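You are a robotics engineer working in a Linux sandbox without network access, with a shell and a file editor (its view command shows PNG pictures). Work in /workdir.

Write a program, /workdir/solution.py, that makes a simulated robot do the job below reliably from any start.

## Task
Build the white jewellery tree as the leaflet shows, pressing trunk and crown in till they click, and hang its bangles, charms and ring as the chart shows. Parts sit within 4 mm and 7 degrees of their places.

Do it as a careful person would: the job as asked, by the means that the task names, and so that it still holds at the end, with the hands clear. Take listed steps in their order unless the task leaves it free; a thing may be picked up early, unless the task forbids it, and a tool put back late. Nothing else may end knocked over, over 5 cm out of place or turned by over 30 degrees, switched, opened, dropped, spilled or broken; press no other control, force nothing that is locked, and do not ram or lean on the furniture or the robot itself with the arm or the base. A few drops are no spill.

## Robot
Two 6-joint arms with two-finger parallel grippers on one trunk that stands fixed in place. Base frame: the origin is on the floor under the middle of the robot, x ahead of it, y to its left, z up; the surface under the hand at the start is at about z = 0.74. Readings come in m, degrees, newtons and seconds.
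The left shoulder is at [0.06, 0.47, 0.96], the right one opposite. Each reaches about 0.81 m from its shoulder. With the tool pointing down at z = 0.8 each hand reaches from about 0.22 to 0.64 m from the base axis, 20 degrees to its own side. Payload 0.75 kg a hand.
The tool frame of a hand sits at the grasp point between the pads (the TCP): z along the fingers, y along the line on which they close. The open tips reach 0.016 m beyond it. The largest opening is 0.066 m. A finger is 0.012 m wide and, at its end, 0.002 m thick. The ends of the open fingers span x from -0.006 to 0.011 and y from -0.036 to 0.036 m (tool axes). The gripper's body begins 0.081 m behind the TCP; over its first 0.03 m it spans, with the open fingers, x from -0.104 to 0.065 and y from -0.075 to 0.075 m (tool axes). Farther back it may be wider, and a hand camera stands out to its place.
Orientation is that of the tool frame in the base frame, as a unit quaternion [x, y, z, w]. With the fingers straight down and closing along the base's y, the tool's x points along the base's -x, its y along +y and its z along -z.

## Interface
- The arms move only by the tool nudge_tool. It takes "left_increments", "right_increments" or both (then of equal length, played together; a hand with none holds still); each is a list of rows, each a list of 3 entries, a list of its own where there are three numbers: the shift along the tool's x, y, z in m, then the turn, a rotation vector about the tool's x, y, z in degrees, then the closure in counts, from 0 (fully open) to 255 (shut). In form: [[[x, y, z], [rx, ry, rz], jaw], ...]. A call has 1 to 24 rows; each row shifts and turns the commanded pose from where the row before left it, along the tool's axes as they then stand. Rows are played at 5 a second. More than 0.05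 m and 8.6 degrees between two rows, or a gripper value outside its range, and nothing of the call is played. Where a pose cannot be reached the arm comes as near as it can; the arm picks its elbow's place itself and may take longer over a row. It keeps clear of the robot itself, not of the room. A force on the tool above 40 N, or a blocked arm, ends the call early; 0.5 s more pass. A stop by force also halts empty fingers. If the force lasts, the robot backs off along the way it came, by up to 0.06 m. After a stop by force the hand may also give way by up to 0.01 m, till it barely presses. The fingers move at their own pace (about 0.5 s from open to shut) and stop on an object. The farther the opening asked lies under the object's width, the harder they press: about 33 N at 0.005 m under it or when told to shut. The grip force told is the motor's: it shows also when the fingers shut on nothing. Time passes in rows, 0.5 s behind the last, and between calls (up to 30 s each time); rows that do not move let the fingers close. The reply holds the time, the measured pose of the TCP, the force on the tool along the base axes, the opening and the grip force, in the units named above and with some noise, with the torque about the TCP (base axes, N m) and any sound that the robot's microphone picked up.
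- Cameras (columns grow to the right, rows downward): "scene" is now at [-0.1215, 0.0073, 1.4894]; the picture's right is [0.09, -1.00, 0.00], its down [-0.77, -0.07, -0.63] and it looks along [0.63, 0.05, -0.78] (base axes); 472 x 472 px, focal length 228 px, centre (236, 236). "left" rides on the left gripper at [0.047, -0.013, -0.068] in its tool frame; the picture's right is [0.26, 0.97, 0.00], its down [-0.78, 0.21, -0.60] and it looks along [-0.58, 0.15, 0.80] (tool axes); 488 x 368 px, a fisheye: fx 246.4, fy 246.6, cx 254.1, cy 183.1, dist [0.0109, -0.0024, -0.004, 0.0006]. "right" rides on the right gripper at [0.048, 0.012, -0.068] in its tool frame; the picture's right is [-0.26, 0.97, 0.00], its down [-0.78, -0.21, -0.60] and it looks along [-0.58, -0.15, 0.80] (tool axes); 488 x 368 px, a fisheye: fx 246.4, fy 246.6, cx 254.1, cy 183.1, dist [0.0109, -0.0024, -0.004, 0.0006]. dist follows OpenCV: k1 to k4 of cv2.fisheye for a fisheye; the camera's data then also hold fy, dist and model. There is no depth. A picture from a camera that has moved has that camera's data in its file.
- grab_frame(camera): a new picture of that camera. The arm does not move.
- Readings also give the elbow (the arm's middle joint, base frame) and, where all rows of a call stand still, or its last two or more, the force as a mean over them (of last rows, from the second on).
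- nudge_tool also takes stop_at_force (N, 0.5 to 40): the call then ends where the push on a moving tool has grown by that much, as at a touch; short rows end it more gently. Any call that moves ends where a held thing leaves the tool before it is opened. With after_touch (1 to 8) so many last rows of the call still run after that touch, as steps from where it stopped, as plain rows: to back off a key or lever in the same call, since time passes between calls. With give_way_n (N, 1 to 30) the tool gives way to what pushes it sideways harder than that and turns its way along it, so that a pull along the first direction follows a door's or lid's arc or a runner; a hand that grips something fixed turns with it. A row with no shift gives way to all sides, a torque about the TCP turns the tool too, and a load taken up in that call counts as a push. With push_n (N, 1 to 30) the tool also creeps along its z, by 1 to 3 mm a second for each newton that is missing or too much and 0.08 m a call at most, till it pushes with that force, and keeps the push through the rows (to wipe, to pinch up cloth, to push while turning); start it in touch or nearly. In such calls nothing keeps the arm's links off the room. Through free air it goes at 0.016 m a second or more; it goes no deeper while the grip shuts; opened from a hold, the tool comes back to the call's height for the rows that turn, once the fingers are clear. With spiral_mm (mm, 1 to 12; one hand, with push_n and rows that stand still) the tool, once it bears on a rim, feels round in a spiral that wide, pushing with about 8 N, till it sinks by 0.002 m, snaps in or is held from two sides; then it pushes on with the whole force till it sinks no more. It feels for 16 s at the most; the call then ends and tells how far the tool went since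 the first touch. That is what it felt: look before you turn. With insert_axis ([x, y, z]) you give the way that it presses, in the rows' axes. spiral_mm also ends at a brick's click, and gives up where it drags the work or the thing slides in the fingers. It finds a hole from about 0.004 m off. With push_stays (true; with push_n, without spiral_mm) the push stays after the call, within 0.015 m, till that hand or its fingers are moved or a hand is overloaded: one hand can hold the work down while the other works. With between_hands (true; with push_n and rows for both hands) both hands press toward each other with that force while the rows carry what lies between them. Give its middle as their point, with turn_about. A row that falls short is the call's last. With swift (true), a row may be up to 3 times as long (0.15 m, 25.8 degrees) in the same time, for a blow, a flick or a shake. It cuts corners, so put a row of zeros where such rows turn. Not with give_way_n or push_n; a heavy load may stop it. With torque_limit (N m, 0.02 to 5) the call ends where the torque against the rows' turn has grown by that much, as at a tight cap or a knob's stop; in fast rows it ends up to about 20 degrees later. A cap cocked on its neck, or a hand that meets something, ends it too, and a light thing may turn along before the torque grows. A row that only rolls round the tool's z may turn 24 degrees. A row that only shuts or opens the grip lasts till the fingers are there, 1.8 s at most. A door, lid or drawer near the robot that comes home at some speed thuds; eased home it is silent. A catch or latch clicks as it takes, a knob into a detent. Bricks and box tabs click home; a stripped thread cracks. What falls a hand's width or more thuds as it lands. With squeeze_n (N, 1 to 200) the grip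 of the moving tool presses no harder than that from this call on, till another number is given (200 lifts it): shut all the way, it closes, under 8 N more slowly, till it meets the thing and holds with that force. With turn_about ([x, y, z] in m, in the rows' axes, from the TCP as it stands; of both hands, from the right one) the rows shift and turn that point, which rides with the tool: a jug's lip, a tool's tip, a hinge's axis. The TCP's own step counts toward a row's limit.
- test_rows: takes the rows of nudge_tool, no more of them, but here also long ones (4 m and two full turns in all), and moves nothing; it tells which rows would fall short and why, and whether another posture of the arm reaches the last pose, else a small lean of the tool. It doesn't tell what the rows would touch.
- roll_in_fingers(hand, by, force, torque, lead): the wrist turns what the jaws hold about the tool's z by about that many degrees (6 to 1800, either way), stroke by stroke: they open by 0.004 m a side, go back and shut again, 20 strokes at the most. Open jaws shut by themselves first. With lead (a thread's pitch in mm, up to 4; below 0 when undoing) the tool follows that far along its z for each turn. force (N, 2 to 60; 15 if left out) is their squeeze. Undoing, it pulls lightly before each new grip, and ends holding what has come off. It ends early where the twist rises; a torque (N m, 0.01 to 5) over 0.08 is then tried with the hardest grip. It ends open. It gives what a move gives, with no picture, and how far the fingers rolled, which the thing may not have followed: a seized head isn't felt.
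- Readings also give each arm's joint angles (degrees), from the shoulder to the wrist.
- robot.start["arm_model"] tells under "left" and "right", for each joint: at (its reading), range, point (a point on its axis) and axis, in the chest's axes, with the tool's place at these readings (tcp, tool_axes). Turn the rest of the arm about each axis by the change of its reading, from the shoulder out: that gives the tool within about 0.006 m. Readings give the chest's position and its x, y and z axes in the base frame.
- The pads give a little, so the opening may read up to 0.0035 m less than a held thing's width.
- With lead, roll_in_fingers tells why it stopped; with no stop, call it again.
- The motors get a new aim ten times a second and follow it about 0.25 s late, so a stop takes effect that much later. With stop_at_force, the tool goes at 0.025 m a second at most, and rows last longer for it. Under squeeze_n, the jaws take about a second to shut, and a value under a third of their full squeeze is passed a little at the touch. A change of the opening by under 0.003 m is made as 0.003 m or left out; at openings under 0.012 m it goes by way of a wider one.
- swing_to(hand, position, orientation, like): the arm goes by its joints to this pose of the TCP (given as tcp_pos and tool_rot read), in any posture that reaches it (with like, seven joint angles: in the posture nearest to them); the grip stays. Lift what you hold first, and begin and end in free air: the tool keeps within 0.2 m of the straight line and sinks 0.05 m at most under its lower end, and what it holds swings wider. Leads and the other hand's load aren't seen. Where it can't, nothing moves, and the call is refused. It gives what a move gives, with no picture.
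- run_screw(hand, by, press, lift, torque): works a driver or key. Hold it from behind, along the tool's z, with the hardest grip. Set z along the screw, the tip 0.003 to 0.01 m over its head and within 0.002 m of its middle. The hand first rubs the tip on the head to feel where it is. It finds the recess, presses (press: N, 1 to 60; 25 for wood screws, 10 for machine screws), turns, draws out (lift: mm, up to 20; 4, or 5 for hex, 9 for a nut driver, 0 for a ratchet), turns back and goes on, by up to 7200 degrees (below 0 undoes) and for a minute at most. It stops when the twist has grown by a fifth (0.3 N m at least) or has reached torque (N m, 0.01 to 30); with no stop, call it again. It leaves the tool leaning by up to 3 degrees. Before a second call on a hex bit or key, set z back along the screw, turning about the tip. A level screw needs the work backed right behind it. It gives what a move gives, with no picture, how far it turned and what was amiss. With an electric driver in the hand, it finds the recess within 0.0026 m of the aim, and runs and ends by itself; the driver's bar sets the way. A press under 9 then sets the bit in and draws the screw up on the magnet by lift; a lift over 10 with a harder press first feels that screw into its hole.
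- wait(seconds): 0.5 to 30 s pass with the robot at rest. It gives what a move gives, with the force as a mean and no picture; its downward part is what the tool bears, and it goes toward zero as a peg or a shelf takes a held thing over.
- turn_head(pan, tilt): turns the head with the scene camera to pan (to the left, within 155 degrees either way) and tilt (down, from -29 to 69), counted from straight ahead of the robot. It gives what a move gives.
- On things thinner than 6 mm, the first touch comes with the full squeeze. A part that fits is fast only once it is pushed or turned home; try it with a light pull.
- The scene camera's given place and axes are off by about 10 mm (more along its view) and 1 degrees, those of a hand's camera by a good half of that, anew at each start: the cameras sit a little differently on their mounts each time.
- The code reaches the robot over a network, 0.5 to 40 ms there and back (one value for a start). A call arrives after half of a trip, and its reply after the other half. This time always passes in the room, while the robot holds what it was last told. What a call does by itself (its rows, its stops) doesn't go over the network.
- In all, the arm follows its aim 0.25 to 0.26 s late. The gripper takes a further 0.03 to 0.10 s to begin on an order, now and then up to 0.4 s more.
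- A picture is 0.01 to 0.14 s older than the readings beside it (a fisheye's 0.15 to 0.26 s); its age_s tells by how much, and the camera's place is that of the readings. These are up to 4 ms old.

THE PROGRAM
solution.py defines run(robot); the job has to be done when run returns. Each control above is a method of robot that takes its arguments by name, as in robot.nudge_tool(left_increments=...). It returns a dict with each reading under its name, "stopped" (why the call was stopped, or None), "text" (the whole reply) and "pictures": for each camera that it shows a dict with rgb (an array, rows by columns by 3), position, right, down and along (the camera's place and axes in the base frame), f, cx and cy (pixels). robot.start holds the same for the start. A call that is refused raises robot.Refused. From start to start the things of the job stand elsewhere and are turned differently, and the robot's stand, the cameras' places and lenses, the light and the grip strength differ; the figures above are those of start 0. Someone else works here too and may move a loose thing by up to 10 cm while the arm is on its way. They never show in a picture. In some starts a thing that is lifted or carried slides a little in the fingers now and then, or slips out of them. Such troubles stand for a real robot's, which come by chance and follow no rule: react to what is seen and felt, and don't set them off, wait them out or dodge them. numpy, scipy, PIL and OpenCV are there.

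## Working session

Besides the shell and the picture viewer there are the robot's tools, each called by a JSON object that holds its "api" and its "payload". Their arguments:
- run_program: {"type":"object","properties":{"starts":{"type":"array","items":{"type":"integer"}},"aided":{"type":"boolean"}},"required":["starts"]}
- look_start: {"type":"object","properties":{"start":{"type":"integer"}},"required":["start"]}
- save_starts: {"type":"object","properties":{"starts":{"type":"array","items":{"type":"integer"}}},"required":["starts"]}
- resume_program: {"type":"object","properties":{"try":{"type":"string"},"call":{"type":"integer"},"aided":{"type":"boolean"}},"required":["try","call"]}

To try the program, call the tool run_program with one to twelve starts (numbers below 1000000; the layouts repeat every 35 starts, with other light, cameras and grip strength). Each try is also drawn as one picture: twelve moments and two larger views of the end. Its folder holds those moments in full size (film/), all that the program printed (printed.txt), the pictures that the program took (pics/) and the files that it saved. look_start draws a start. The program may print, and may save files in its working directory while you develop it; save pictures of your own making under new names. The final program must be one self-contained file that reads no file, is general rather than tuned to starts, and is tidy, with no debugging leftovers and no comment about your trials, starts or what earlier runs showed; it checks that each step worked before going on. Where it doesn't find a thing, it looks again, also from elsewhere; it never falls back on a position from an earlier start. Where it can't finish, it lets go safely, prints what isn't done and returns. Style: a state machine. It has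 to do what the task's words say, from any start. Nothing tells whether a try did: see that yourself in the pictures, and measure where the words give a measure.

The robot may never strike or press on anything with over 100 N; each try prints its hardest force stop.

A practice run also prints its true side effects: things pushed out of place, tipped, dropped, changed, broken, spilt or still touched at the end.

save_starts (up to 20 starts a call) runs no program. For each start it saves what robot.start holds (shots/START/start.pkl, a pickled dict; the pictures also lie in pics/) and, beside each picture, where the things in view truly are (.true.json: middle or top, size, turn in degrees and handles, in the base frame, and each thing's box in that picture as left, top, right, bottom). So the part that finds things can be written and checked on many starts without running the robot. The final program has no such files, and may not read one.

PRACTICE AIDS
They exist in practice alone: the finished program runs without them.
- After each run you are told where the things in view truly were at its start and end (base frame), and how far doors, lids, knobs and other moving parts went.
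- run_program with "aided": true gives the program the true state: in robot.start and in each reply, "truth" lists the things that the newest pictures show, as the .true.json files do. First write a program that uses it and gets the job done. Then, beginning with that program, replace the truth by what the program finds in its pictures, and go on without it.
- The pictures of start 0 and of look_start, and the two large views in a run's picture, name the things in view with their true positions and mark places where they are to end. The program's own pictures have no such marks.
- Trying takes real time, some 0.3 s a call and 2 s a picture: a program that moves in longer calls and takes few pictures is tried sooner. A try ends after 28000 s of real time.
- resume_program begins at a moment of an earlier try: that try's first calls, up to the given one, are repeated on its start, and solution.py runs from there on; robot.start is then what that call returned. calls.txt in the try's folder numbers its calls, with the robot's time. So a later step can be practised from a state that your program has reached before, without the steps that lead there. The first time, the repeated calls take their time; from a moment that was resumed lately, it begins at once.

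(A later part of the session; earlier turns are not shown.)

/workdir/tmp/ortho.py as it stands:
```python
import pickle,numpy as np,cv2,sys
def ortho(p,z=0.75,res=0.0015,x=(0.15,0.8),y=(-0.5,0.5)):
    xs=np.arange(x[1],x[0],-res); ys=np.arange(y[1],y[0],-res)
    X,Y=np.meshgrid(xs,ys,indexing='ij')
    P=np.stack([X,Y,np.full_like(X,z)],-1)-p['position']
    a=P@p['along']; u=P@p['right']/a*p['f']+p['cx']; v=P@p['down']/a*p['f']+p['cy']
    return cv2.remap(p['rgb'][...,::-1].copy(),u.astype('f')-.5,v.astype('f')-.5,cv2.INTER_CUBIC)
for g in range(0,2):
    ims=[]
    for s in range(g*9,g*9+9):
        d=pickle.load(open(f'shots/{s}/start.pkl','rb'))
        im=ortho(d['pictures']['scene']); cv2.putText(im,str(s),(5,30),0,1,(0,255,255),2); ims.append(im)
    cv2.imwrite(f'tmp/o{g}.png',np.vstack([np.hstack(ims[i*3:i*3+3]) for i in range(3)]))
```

View /workdir/tmp/o0.png

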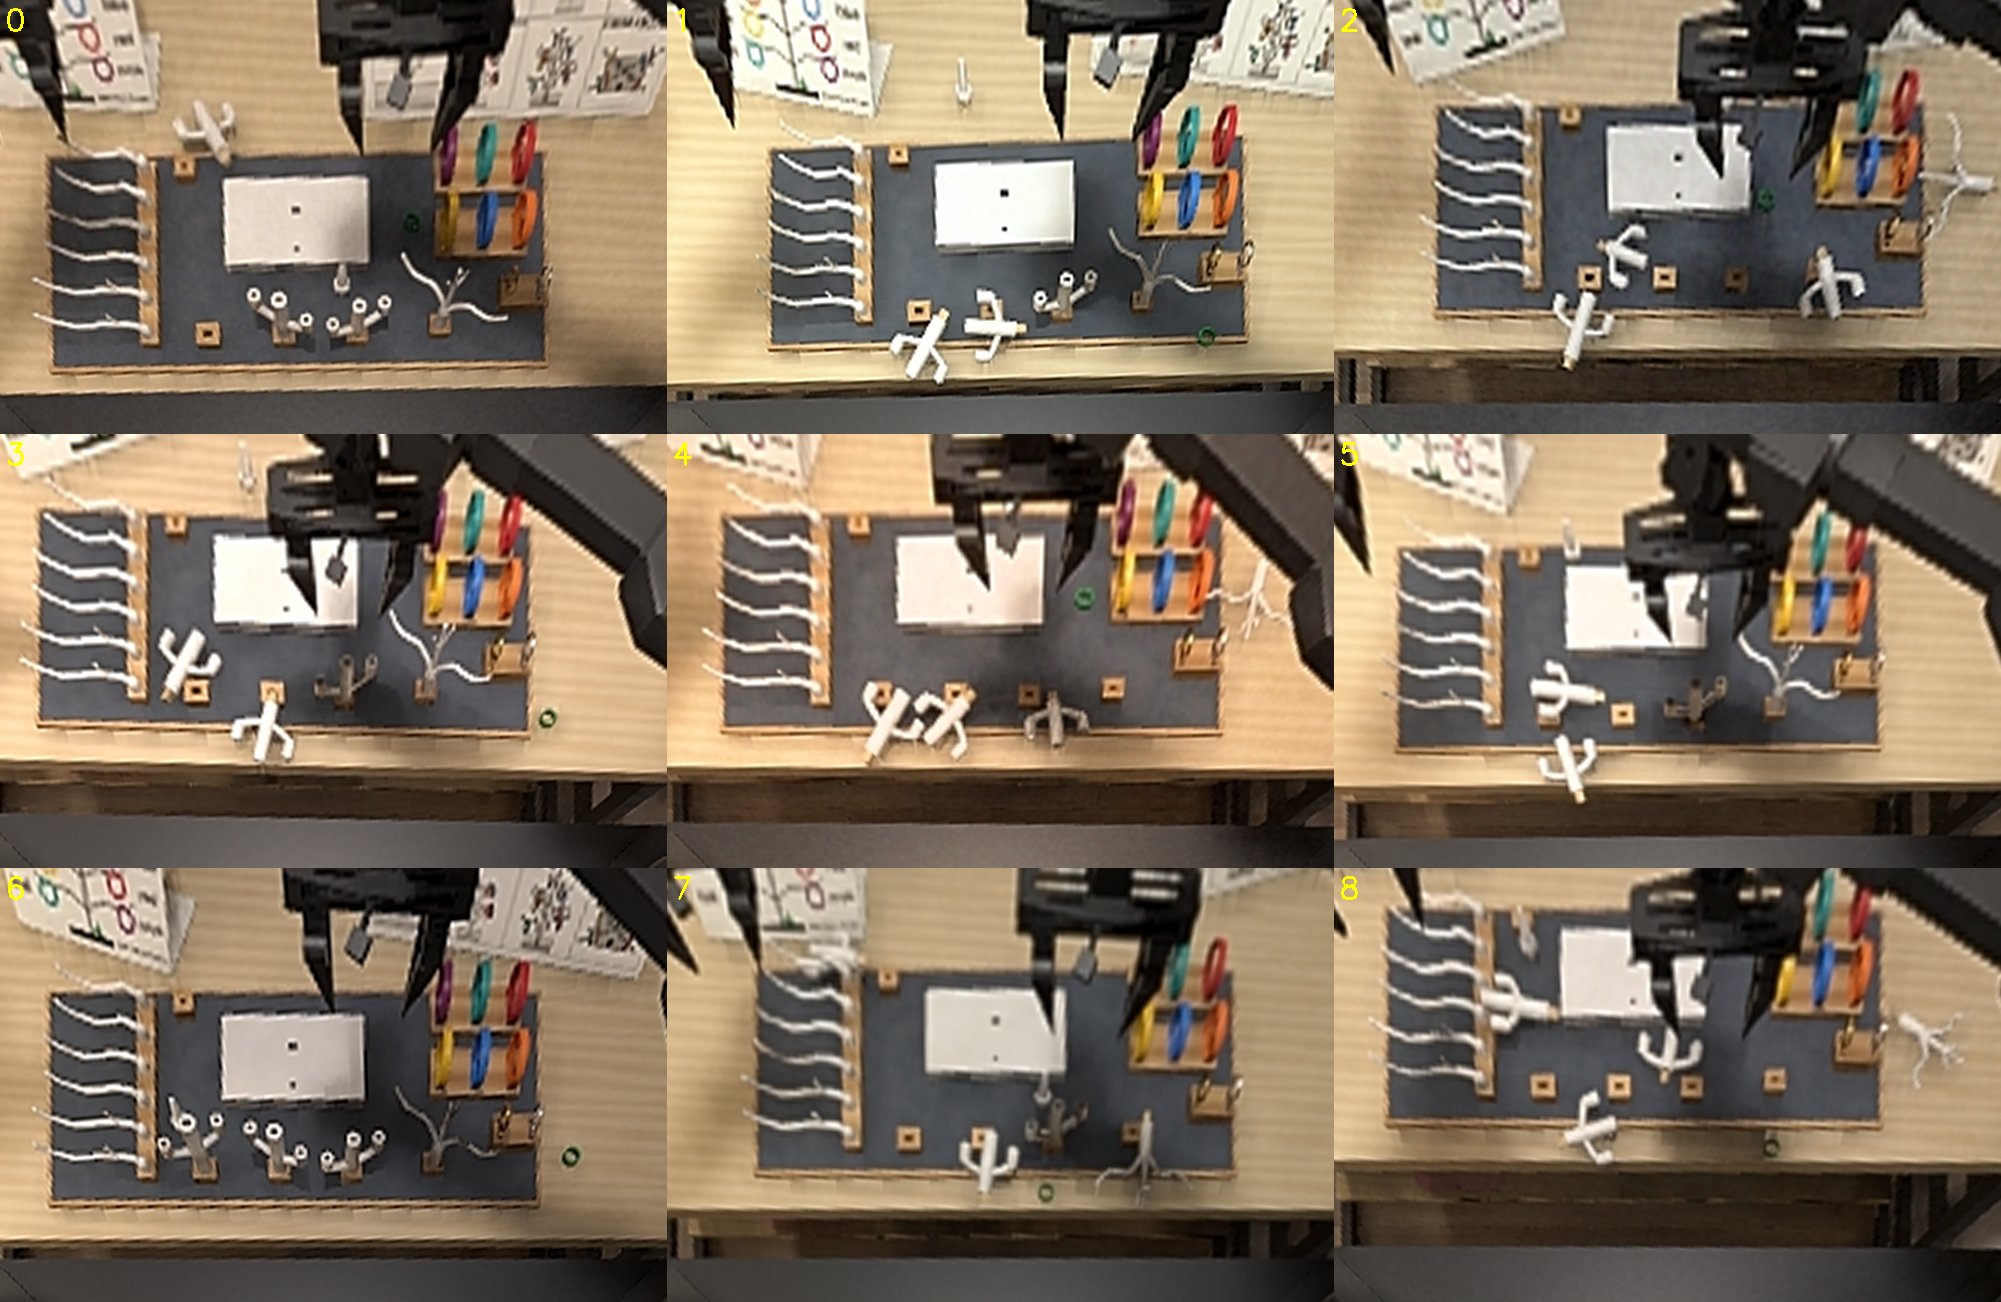

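View /workdir/tmp/o1.png

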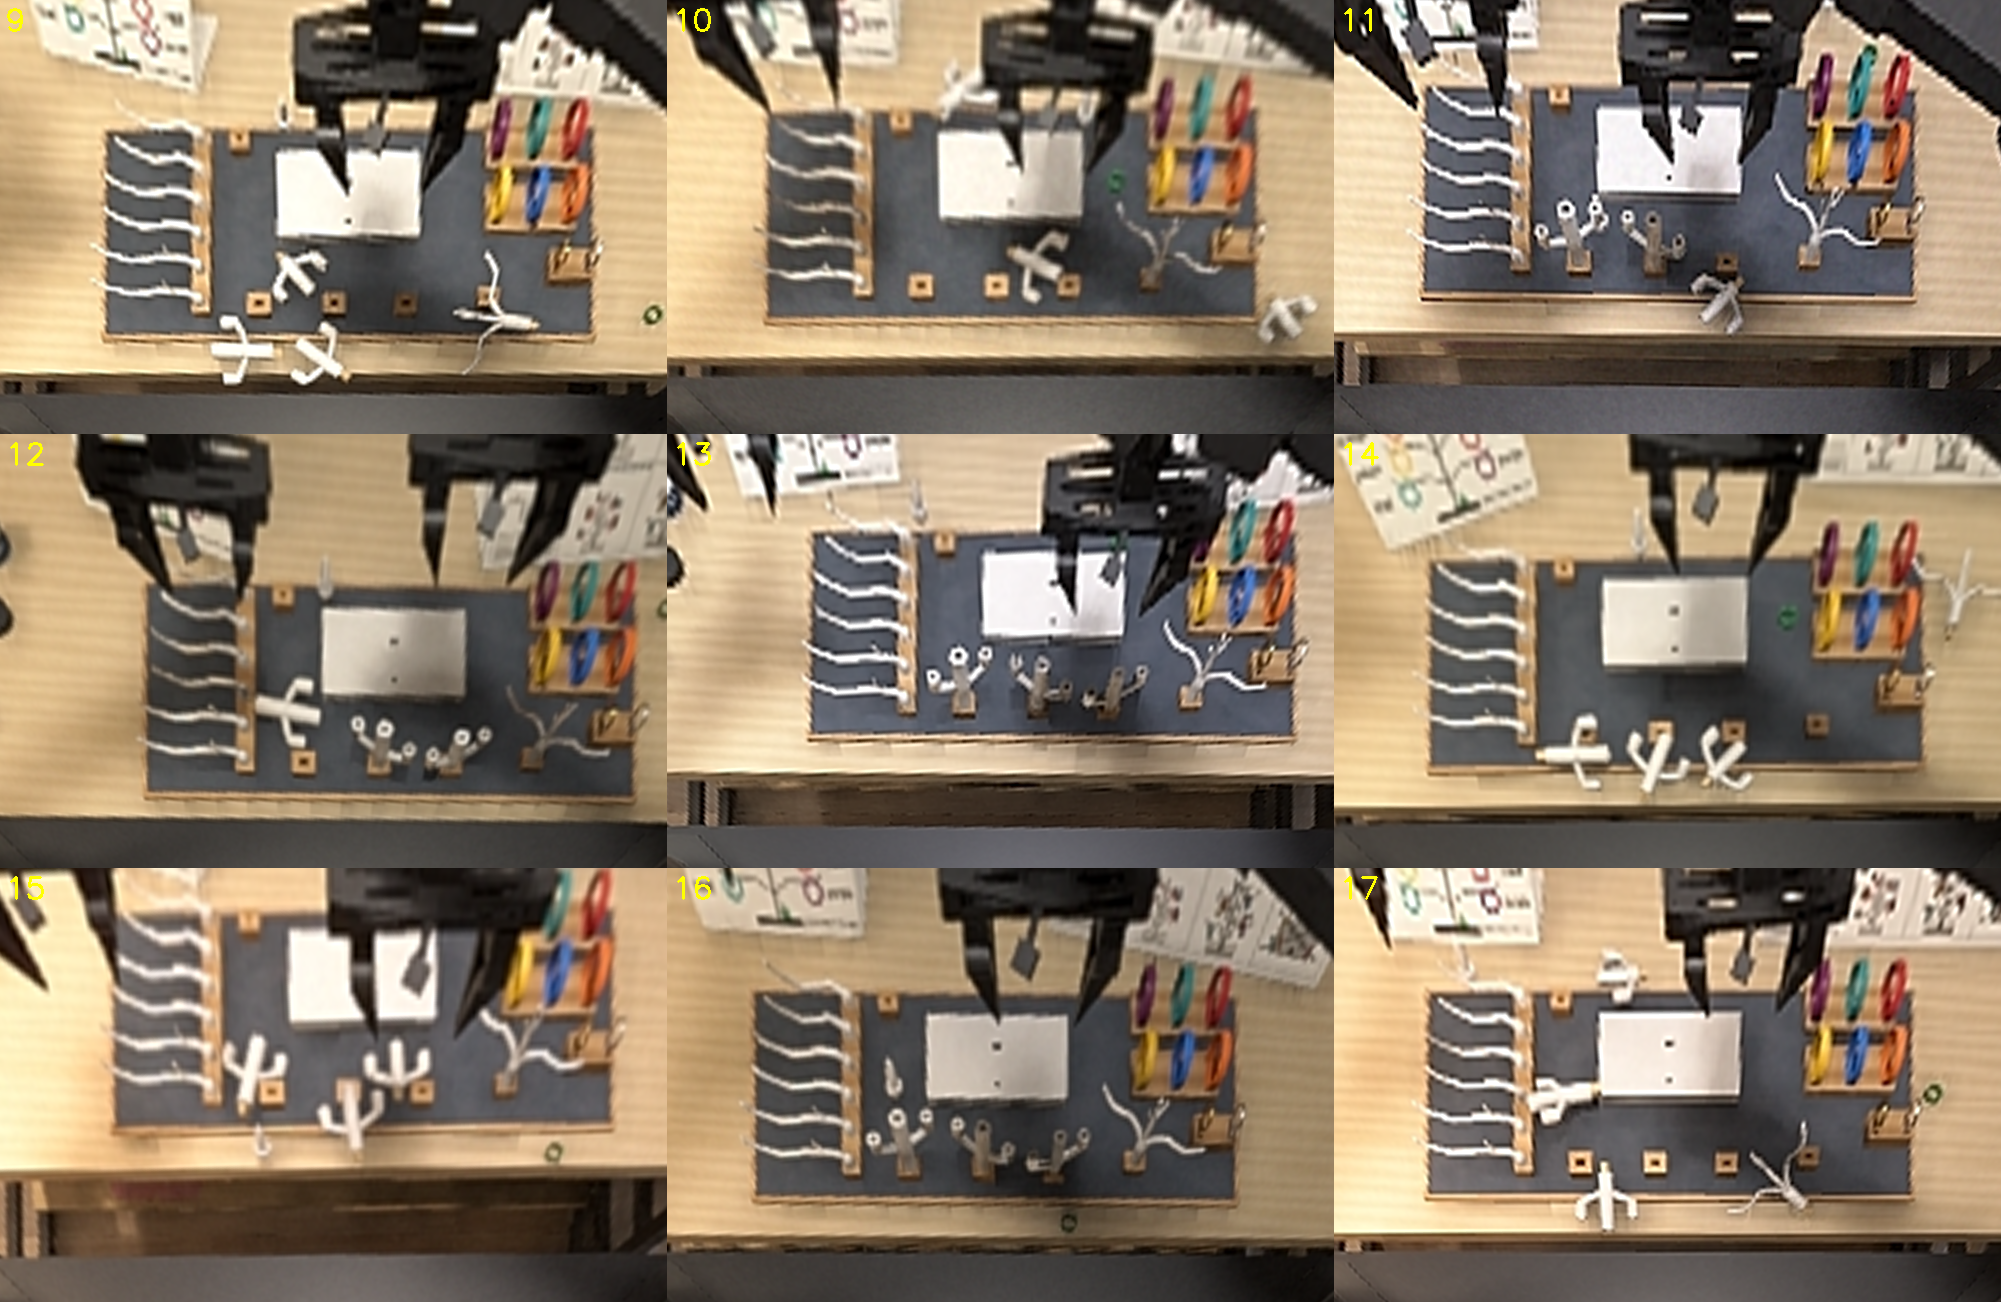

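```bash
cd /workdir; cat > tmp/t.py <<'E'
import json,pickle,collections
names=collections.Counter()
for s in list(range(38))+[70,71]:
    T={}
    for c in ['scene','left','right']:
        th=json.load(open(f'shots/{s}/pics/000_{c}.true.json'))['things']
        for t in th:
            names[t['name']]+=1
            T.setdefault(t['name'],t)
    f=lambda n:(T[n]['centre'],T[n]['yaw'],T[n]['tilt']) if n in T else None
    print(s,f('yellow resin bangle'),f('long bough'),f('ring spur'),f('green resin ring'))
print(names)
E
python3 tmp/t.py; sed -i 's/range(0,2)/range(2,4)/' tmp/ortho.py; python3 tmp/ortho.py
```

```text
0 ([0.433, -0.165, 0.783], 0.0, 90) ([0.291, 0.331, 0.789], 90.0, 4) ([0.356, -0.014, 0.781], 59.0, 0) ([0.453, -0.118, 0.756], 67.0, 0)
1 ([0.483, -0.215, 0.783], 0.0, 90) ([0.341, 0.281, 0.789], 90.0, 4) ([0.68, 0.061, 0.77], -52.0, 0) ([0.298, -0.303, 0.756], -179.0, 0)
2 ([0.533, -0.215, 0.783], 0.0, 90) ([0.391, 0.281, 0.789], 90.0, 4) ([0.649, -0.073, 0.781], 179.0, 0) ([0.51, -0.13, 0.756], -7.0, 0)
3 ([0.533, -0.165, 0.783], 0.0, 90) ([0.391, 0.331, 0.789], 90.0, 4) ([0.706, 0.109, 0.77], 10.0, 0) ([0.376, -0.346, 0.745], -45.0, 0)
4 ([0.533, -0.165, 0.783], 0.0, 90) ([0.391, 0.331, 0.789], 90.0, 4) ([0.656, -0.006, 0.781], -102.0, 0) ([0.533, -0.114, 0.756], -125.0, 0)
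5 ([0.533, -0.165, 0.783], 0.0, 90) ([0.391, 0.331, 0.789], 90.0, 4) ([0.633, 0.145, 0.781], 105.0, 0) ([0.609, -0.129, 0.756], 132.0, 0)
6 ([0.483, -0.165, 0.783], 0.0, 90) ([0.341, 0.331, 0.789], 90.0, 4) ([0.405, 0.214, 0.781], 129.0, 0) ([0.371, -0.367, 0.745], -152.0, 0)
7 ([0.533, -0.215, 0.783], 0.0, 90) ([0.391, 0.281, 0.789], 90.0, 4) ([0.45, -0.07, 0.781], -6.0, 0) ([0.322, -0.076, 0.745], -14.0, 0)
8 ([0.583, -0.165, 0.783], 0.0, 90) ([0.441, 0.331, 0.789], 90.0, 4) ([0.64, 0.2, 0.781], -170.0, 0) ([0.366, -0.155, 0.745], 134.0, 0)
9 ([0.483, -0.215, 0.783], 0.0, 90) ([0.341, 0.281, 0.789], 90.0, 4) ([0.614, 0.095, 0.77], 90.0, 20) ([0.335, -0.457, 0.745], -153.0, 0)
10 ([0.483, -0.215, 0.783], 0.0, 90) ([0.341, 0.281, 0.789], 90.0, 4) ([0.585, -0.107, 0.781], 53.0, 0) ([0.497, -0.155, 0.756], 14.0, 0)
11 ([0.533, -0.215, 0.783], 0.0, 90) ([0.391, 0.281, 0.789], 90.0, 4) ([0.445, 0.099, 0.781], -64.0, 0) ([0.714, -0.296, 0.745], 121.0, 0)
12 ([0.433, -0.315, 0.783], 0.0, 90) ([0.291, 0.181, 0.789], 90.0, 4) ([0.54, -0.001, 0.781], 171.0, 0) None
13 ([0.533, -0.265, 0.783], 0.0, 90) ([0.391, 0.231, 0.789], 90.0, 4) None ([0.632, -0.149, 0.756], -97.0, 0)
14 ([0.483, -0.215, 0.783], 0.0, 90) ([0.341, 0.281, 0.789], 90.0, 4) ([0.61, 0.05, 0.781], 138.0, 0) ([0.513, -0.165, 0.756], -174.0, 0)
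15 ([0.583, -0.265, 0.783], 0.0, 90) ([0.441, 0.231, 0.789], 90.0, 4) ([0.365, 0.095, 0.77], -85.0, 0) ([0.366, -0.332, 0.745], 8.0, 0)
16 ([0.483, -0.215, 0.783], 0.0, 90) ([0.341, 0.281, 0.789], 90.0, 4) ([0.453, 0.151, 0.781], 83.0, 0) ([0.268, -0.11, 0.745], 105.0, 0)
17 ([0.483, -0.215, 0.783], 0.0, 90) ([0.341, 0.281, 0.789], 90.0, 4) ([0.63, 0.301, 0.77], -72.0, 0) ([0.458, -0.399, 0.745], -15.0, 0)
18 ([0.533, -0.165, 0.783], 0.0, 90) ([0.391, 0.331, 0.789], 90.0, 4) ([0.313, 0.215, 0.77], -57.0, 0) ([0.404, -0.004, 0.756], 88.0, 0)
19 ([0.533, -0.265, 0.783], 0.0, 90) ([0.391, 0.231, 0.789], 90.0, 4) ([0.674, 0.221, 0.77], -156.0, 0) ([0.313, -0.356, 0.745], 35.0, 0)
20 ([0.483, -0.215, 0.783], 0.0, 90) ([0.341, 0.281, 0.789], 90.0, 4) ([0.622, 0.101, 0.77], 33.0, 0) ([0.27, -0.103, 0.745], 6.0, 0)
21 ([0.533, -0.265, 0.783], 0.0, 90) ([0.391, 0.231, 0.789], 90.0, 4) ([0.532, 0.112, 0.781], -123.0, 0) None
22 ([0.533, -0.165, 0.783], 0.0, 90) ([0.391, 0.331, 0.789], 90.0, 4) ([0.692, -0.081, 0.77], -1.0, 0) ([0.347, -0.27, 0.756], -180.0, 0)
23 ([0.483, -0.215, 0.783], 0.0, 90) ([0.341, 0.281, 0.789], 90.0, 4) ([0.591, -0.079, 0.781], -170.0, 0) ([0.372, -0.429, 0.745], -161.0, 0)
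24 ([0.533, -0.315, 0.783], 0.0, 90) ([0.391, 0.181, 0.789], 90.0, 4) ([0.528, 0.053, 0.781], 88.0, 0) ([0.443, -0.178, 0.756], 175.0, 0)
25 ([0.533, -0.165, 0.783], 0.0, 90) ([0.391, 0.331, 0.789], 90.0, 4) ([0.528, 0.226, 0.781], -119.0, 0) ([0.354, -0.296, 0.756], -2.0, 0)
26 ([0.533, -0.165, 0.783], 0.0, 90) ([0.391, 0.331, 0.789], 90.0, 4) ([0.553, -0.119, 0.781], 53.0, 0) ([0.35, -0.215, 0.756], 12.0, 0)
27 ([0.483, -0.165, 0.783], 0.0, 90) ([0.341, 0.331, 0.789], 90.0, 4) ([0.647, 0.097, 0.77], 40.0, 0) None
28 ([0.533, -0.265, 0.783], 0.0, 90) ([0.391, 0.231, 0.789], 90.0, 4) ([0.654, 0.072, 0.781], 52.0, 0) ([0.633, -0.223, 0.756], 63.0, 0)
29 ([0.483, -0.215, 0.783], 0.0, 90) ([0.341, 0.281, 0.789], 90.0, 4) ([0.64, 0.096, 0.77], -22.0, 0) ([0.338, -0.44, 0.745], -165.0, 0)
30 ([0.533, -0.265, 0.783], 0.0, 90) ([0.391, 0.231, 0.789], 90.0, 4) ([0.671, -0.099, 0.77], -112.0, 0) ([0.639, -0.475, 0.745], -114.0, 0)
31 ([0.483, -0.215, 0.783], 0.0, 90) ([0.341, 0.281, 0.789], 90.0, 4) ([0.297, 0.26, 0.781], 159.0, 0) ([0.269, -0.1, 0.745], 101.0, 0)
32 ([0.483, -0.215, 0.783], 0.0, 90) ([0.341, 0.281, 0.789], 90.0, 4) ([0.666, -0.081, 0.77], 42.0, 0) ([0.324, -0.406, 0.745], -76.0, 0)
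33 ([0.533, -0.165, 0.783], 0.0, 90) ([0.391, 0.331, 0.789], 90.0, 4) ([0.66, 0.196, 0.781], 141.0, 0) ([0.448, -0.393, 0.745], -139.0, 0)
34 ([0.483, -0.315, 0.783], 0.0, 90) ([0.341, 0.181, 0.789], 90.0, 4) ([0.605, -0.043, 0.781], 59.0, 0) ([0.265, -0.181, 0.745], -82.0, 0)
35 ([0.433, -0.165, 0.783], 0.0, 90) ([0.291, 0.331, 0.789], 90.0, 4) ([0.356, -0.014, 0.781], 59.0, 0) ([0.453, -0.118, 0.756], 67.0, 0)
36 ([0.483, -0.215, 0.783], 0.0, 90) ([0.341, 0.281, 0.789], 90.0, 4) ([0.68, 0.061, 0.77], -52.0, 0) ([0.298, -0.303, 0.756], -179.0, 0)
37 ([0.533, -0.215, 0.783], 0.0, 90) ([0.391, 0.281, 0.789], 90.0, 4) ([0.649, -0.073, 0.781], 179.0, 0) ([0.51, -0.13, 0.756], -7.0, 0)
70 ([0.433, -0.165, 0.783], 0.0, 90) ([0.291, 0.331, 0.789], 90.0, 4) ([0.356, -0.014, 0.781], 59.0, 0) ([0.453, -0.118, 0.756], 67.0, 0)
71 ([0.483, -0.215, 0.783], 0.0, 90) ([0.341, 0.281, 0.789], 90.0, 4) ([0.68, 0.061, 0.77], -52.0, 0) ([0.298, -0.303, 0.756], -179.0, 0)
Counter({'long bough': 240, 'medium bough': 240, 'short bough': 240, 'purple resin bangle': 120, 'teal resin bangle': 120, 'red resin bangle': 120, 'yellow resin bangle': 120, 'blue resin bangle': 120, 'orange resin bangle': 120, 'heart hoop charm': 117, 'ring spur': 117, 'square hoop charm': 111, 'green resin ring': 111, 'long trunk piece': 21, 'medium trunk piece': 3})
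```

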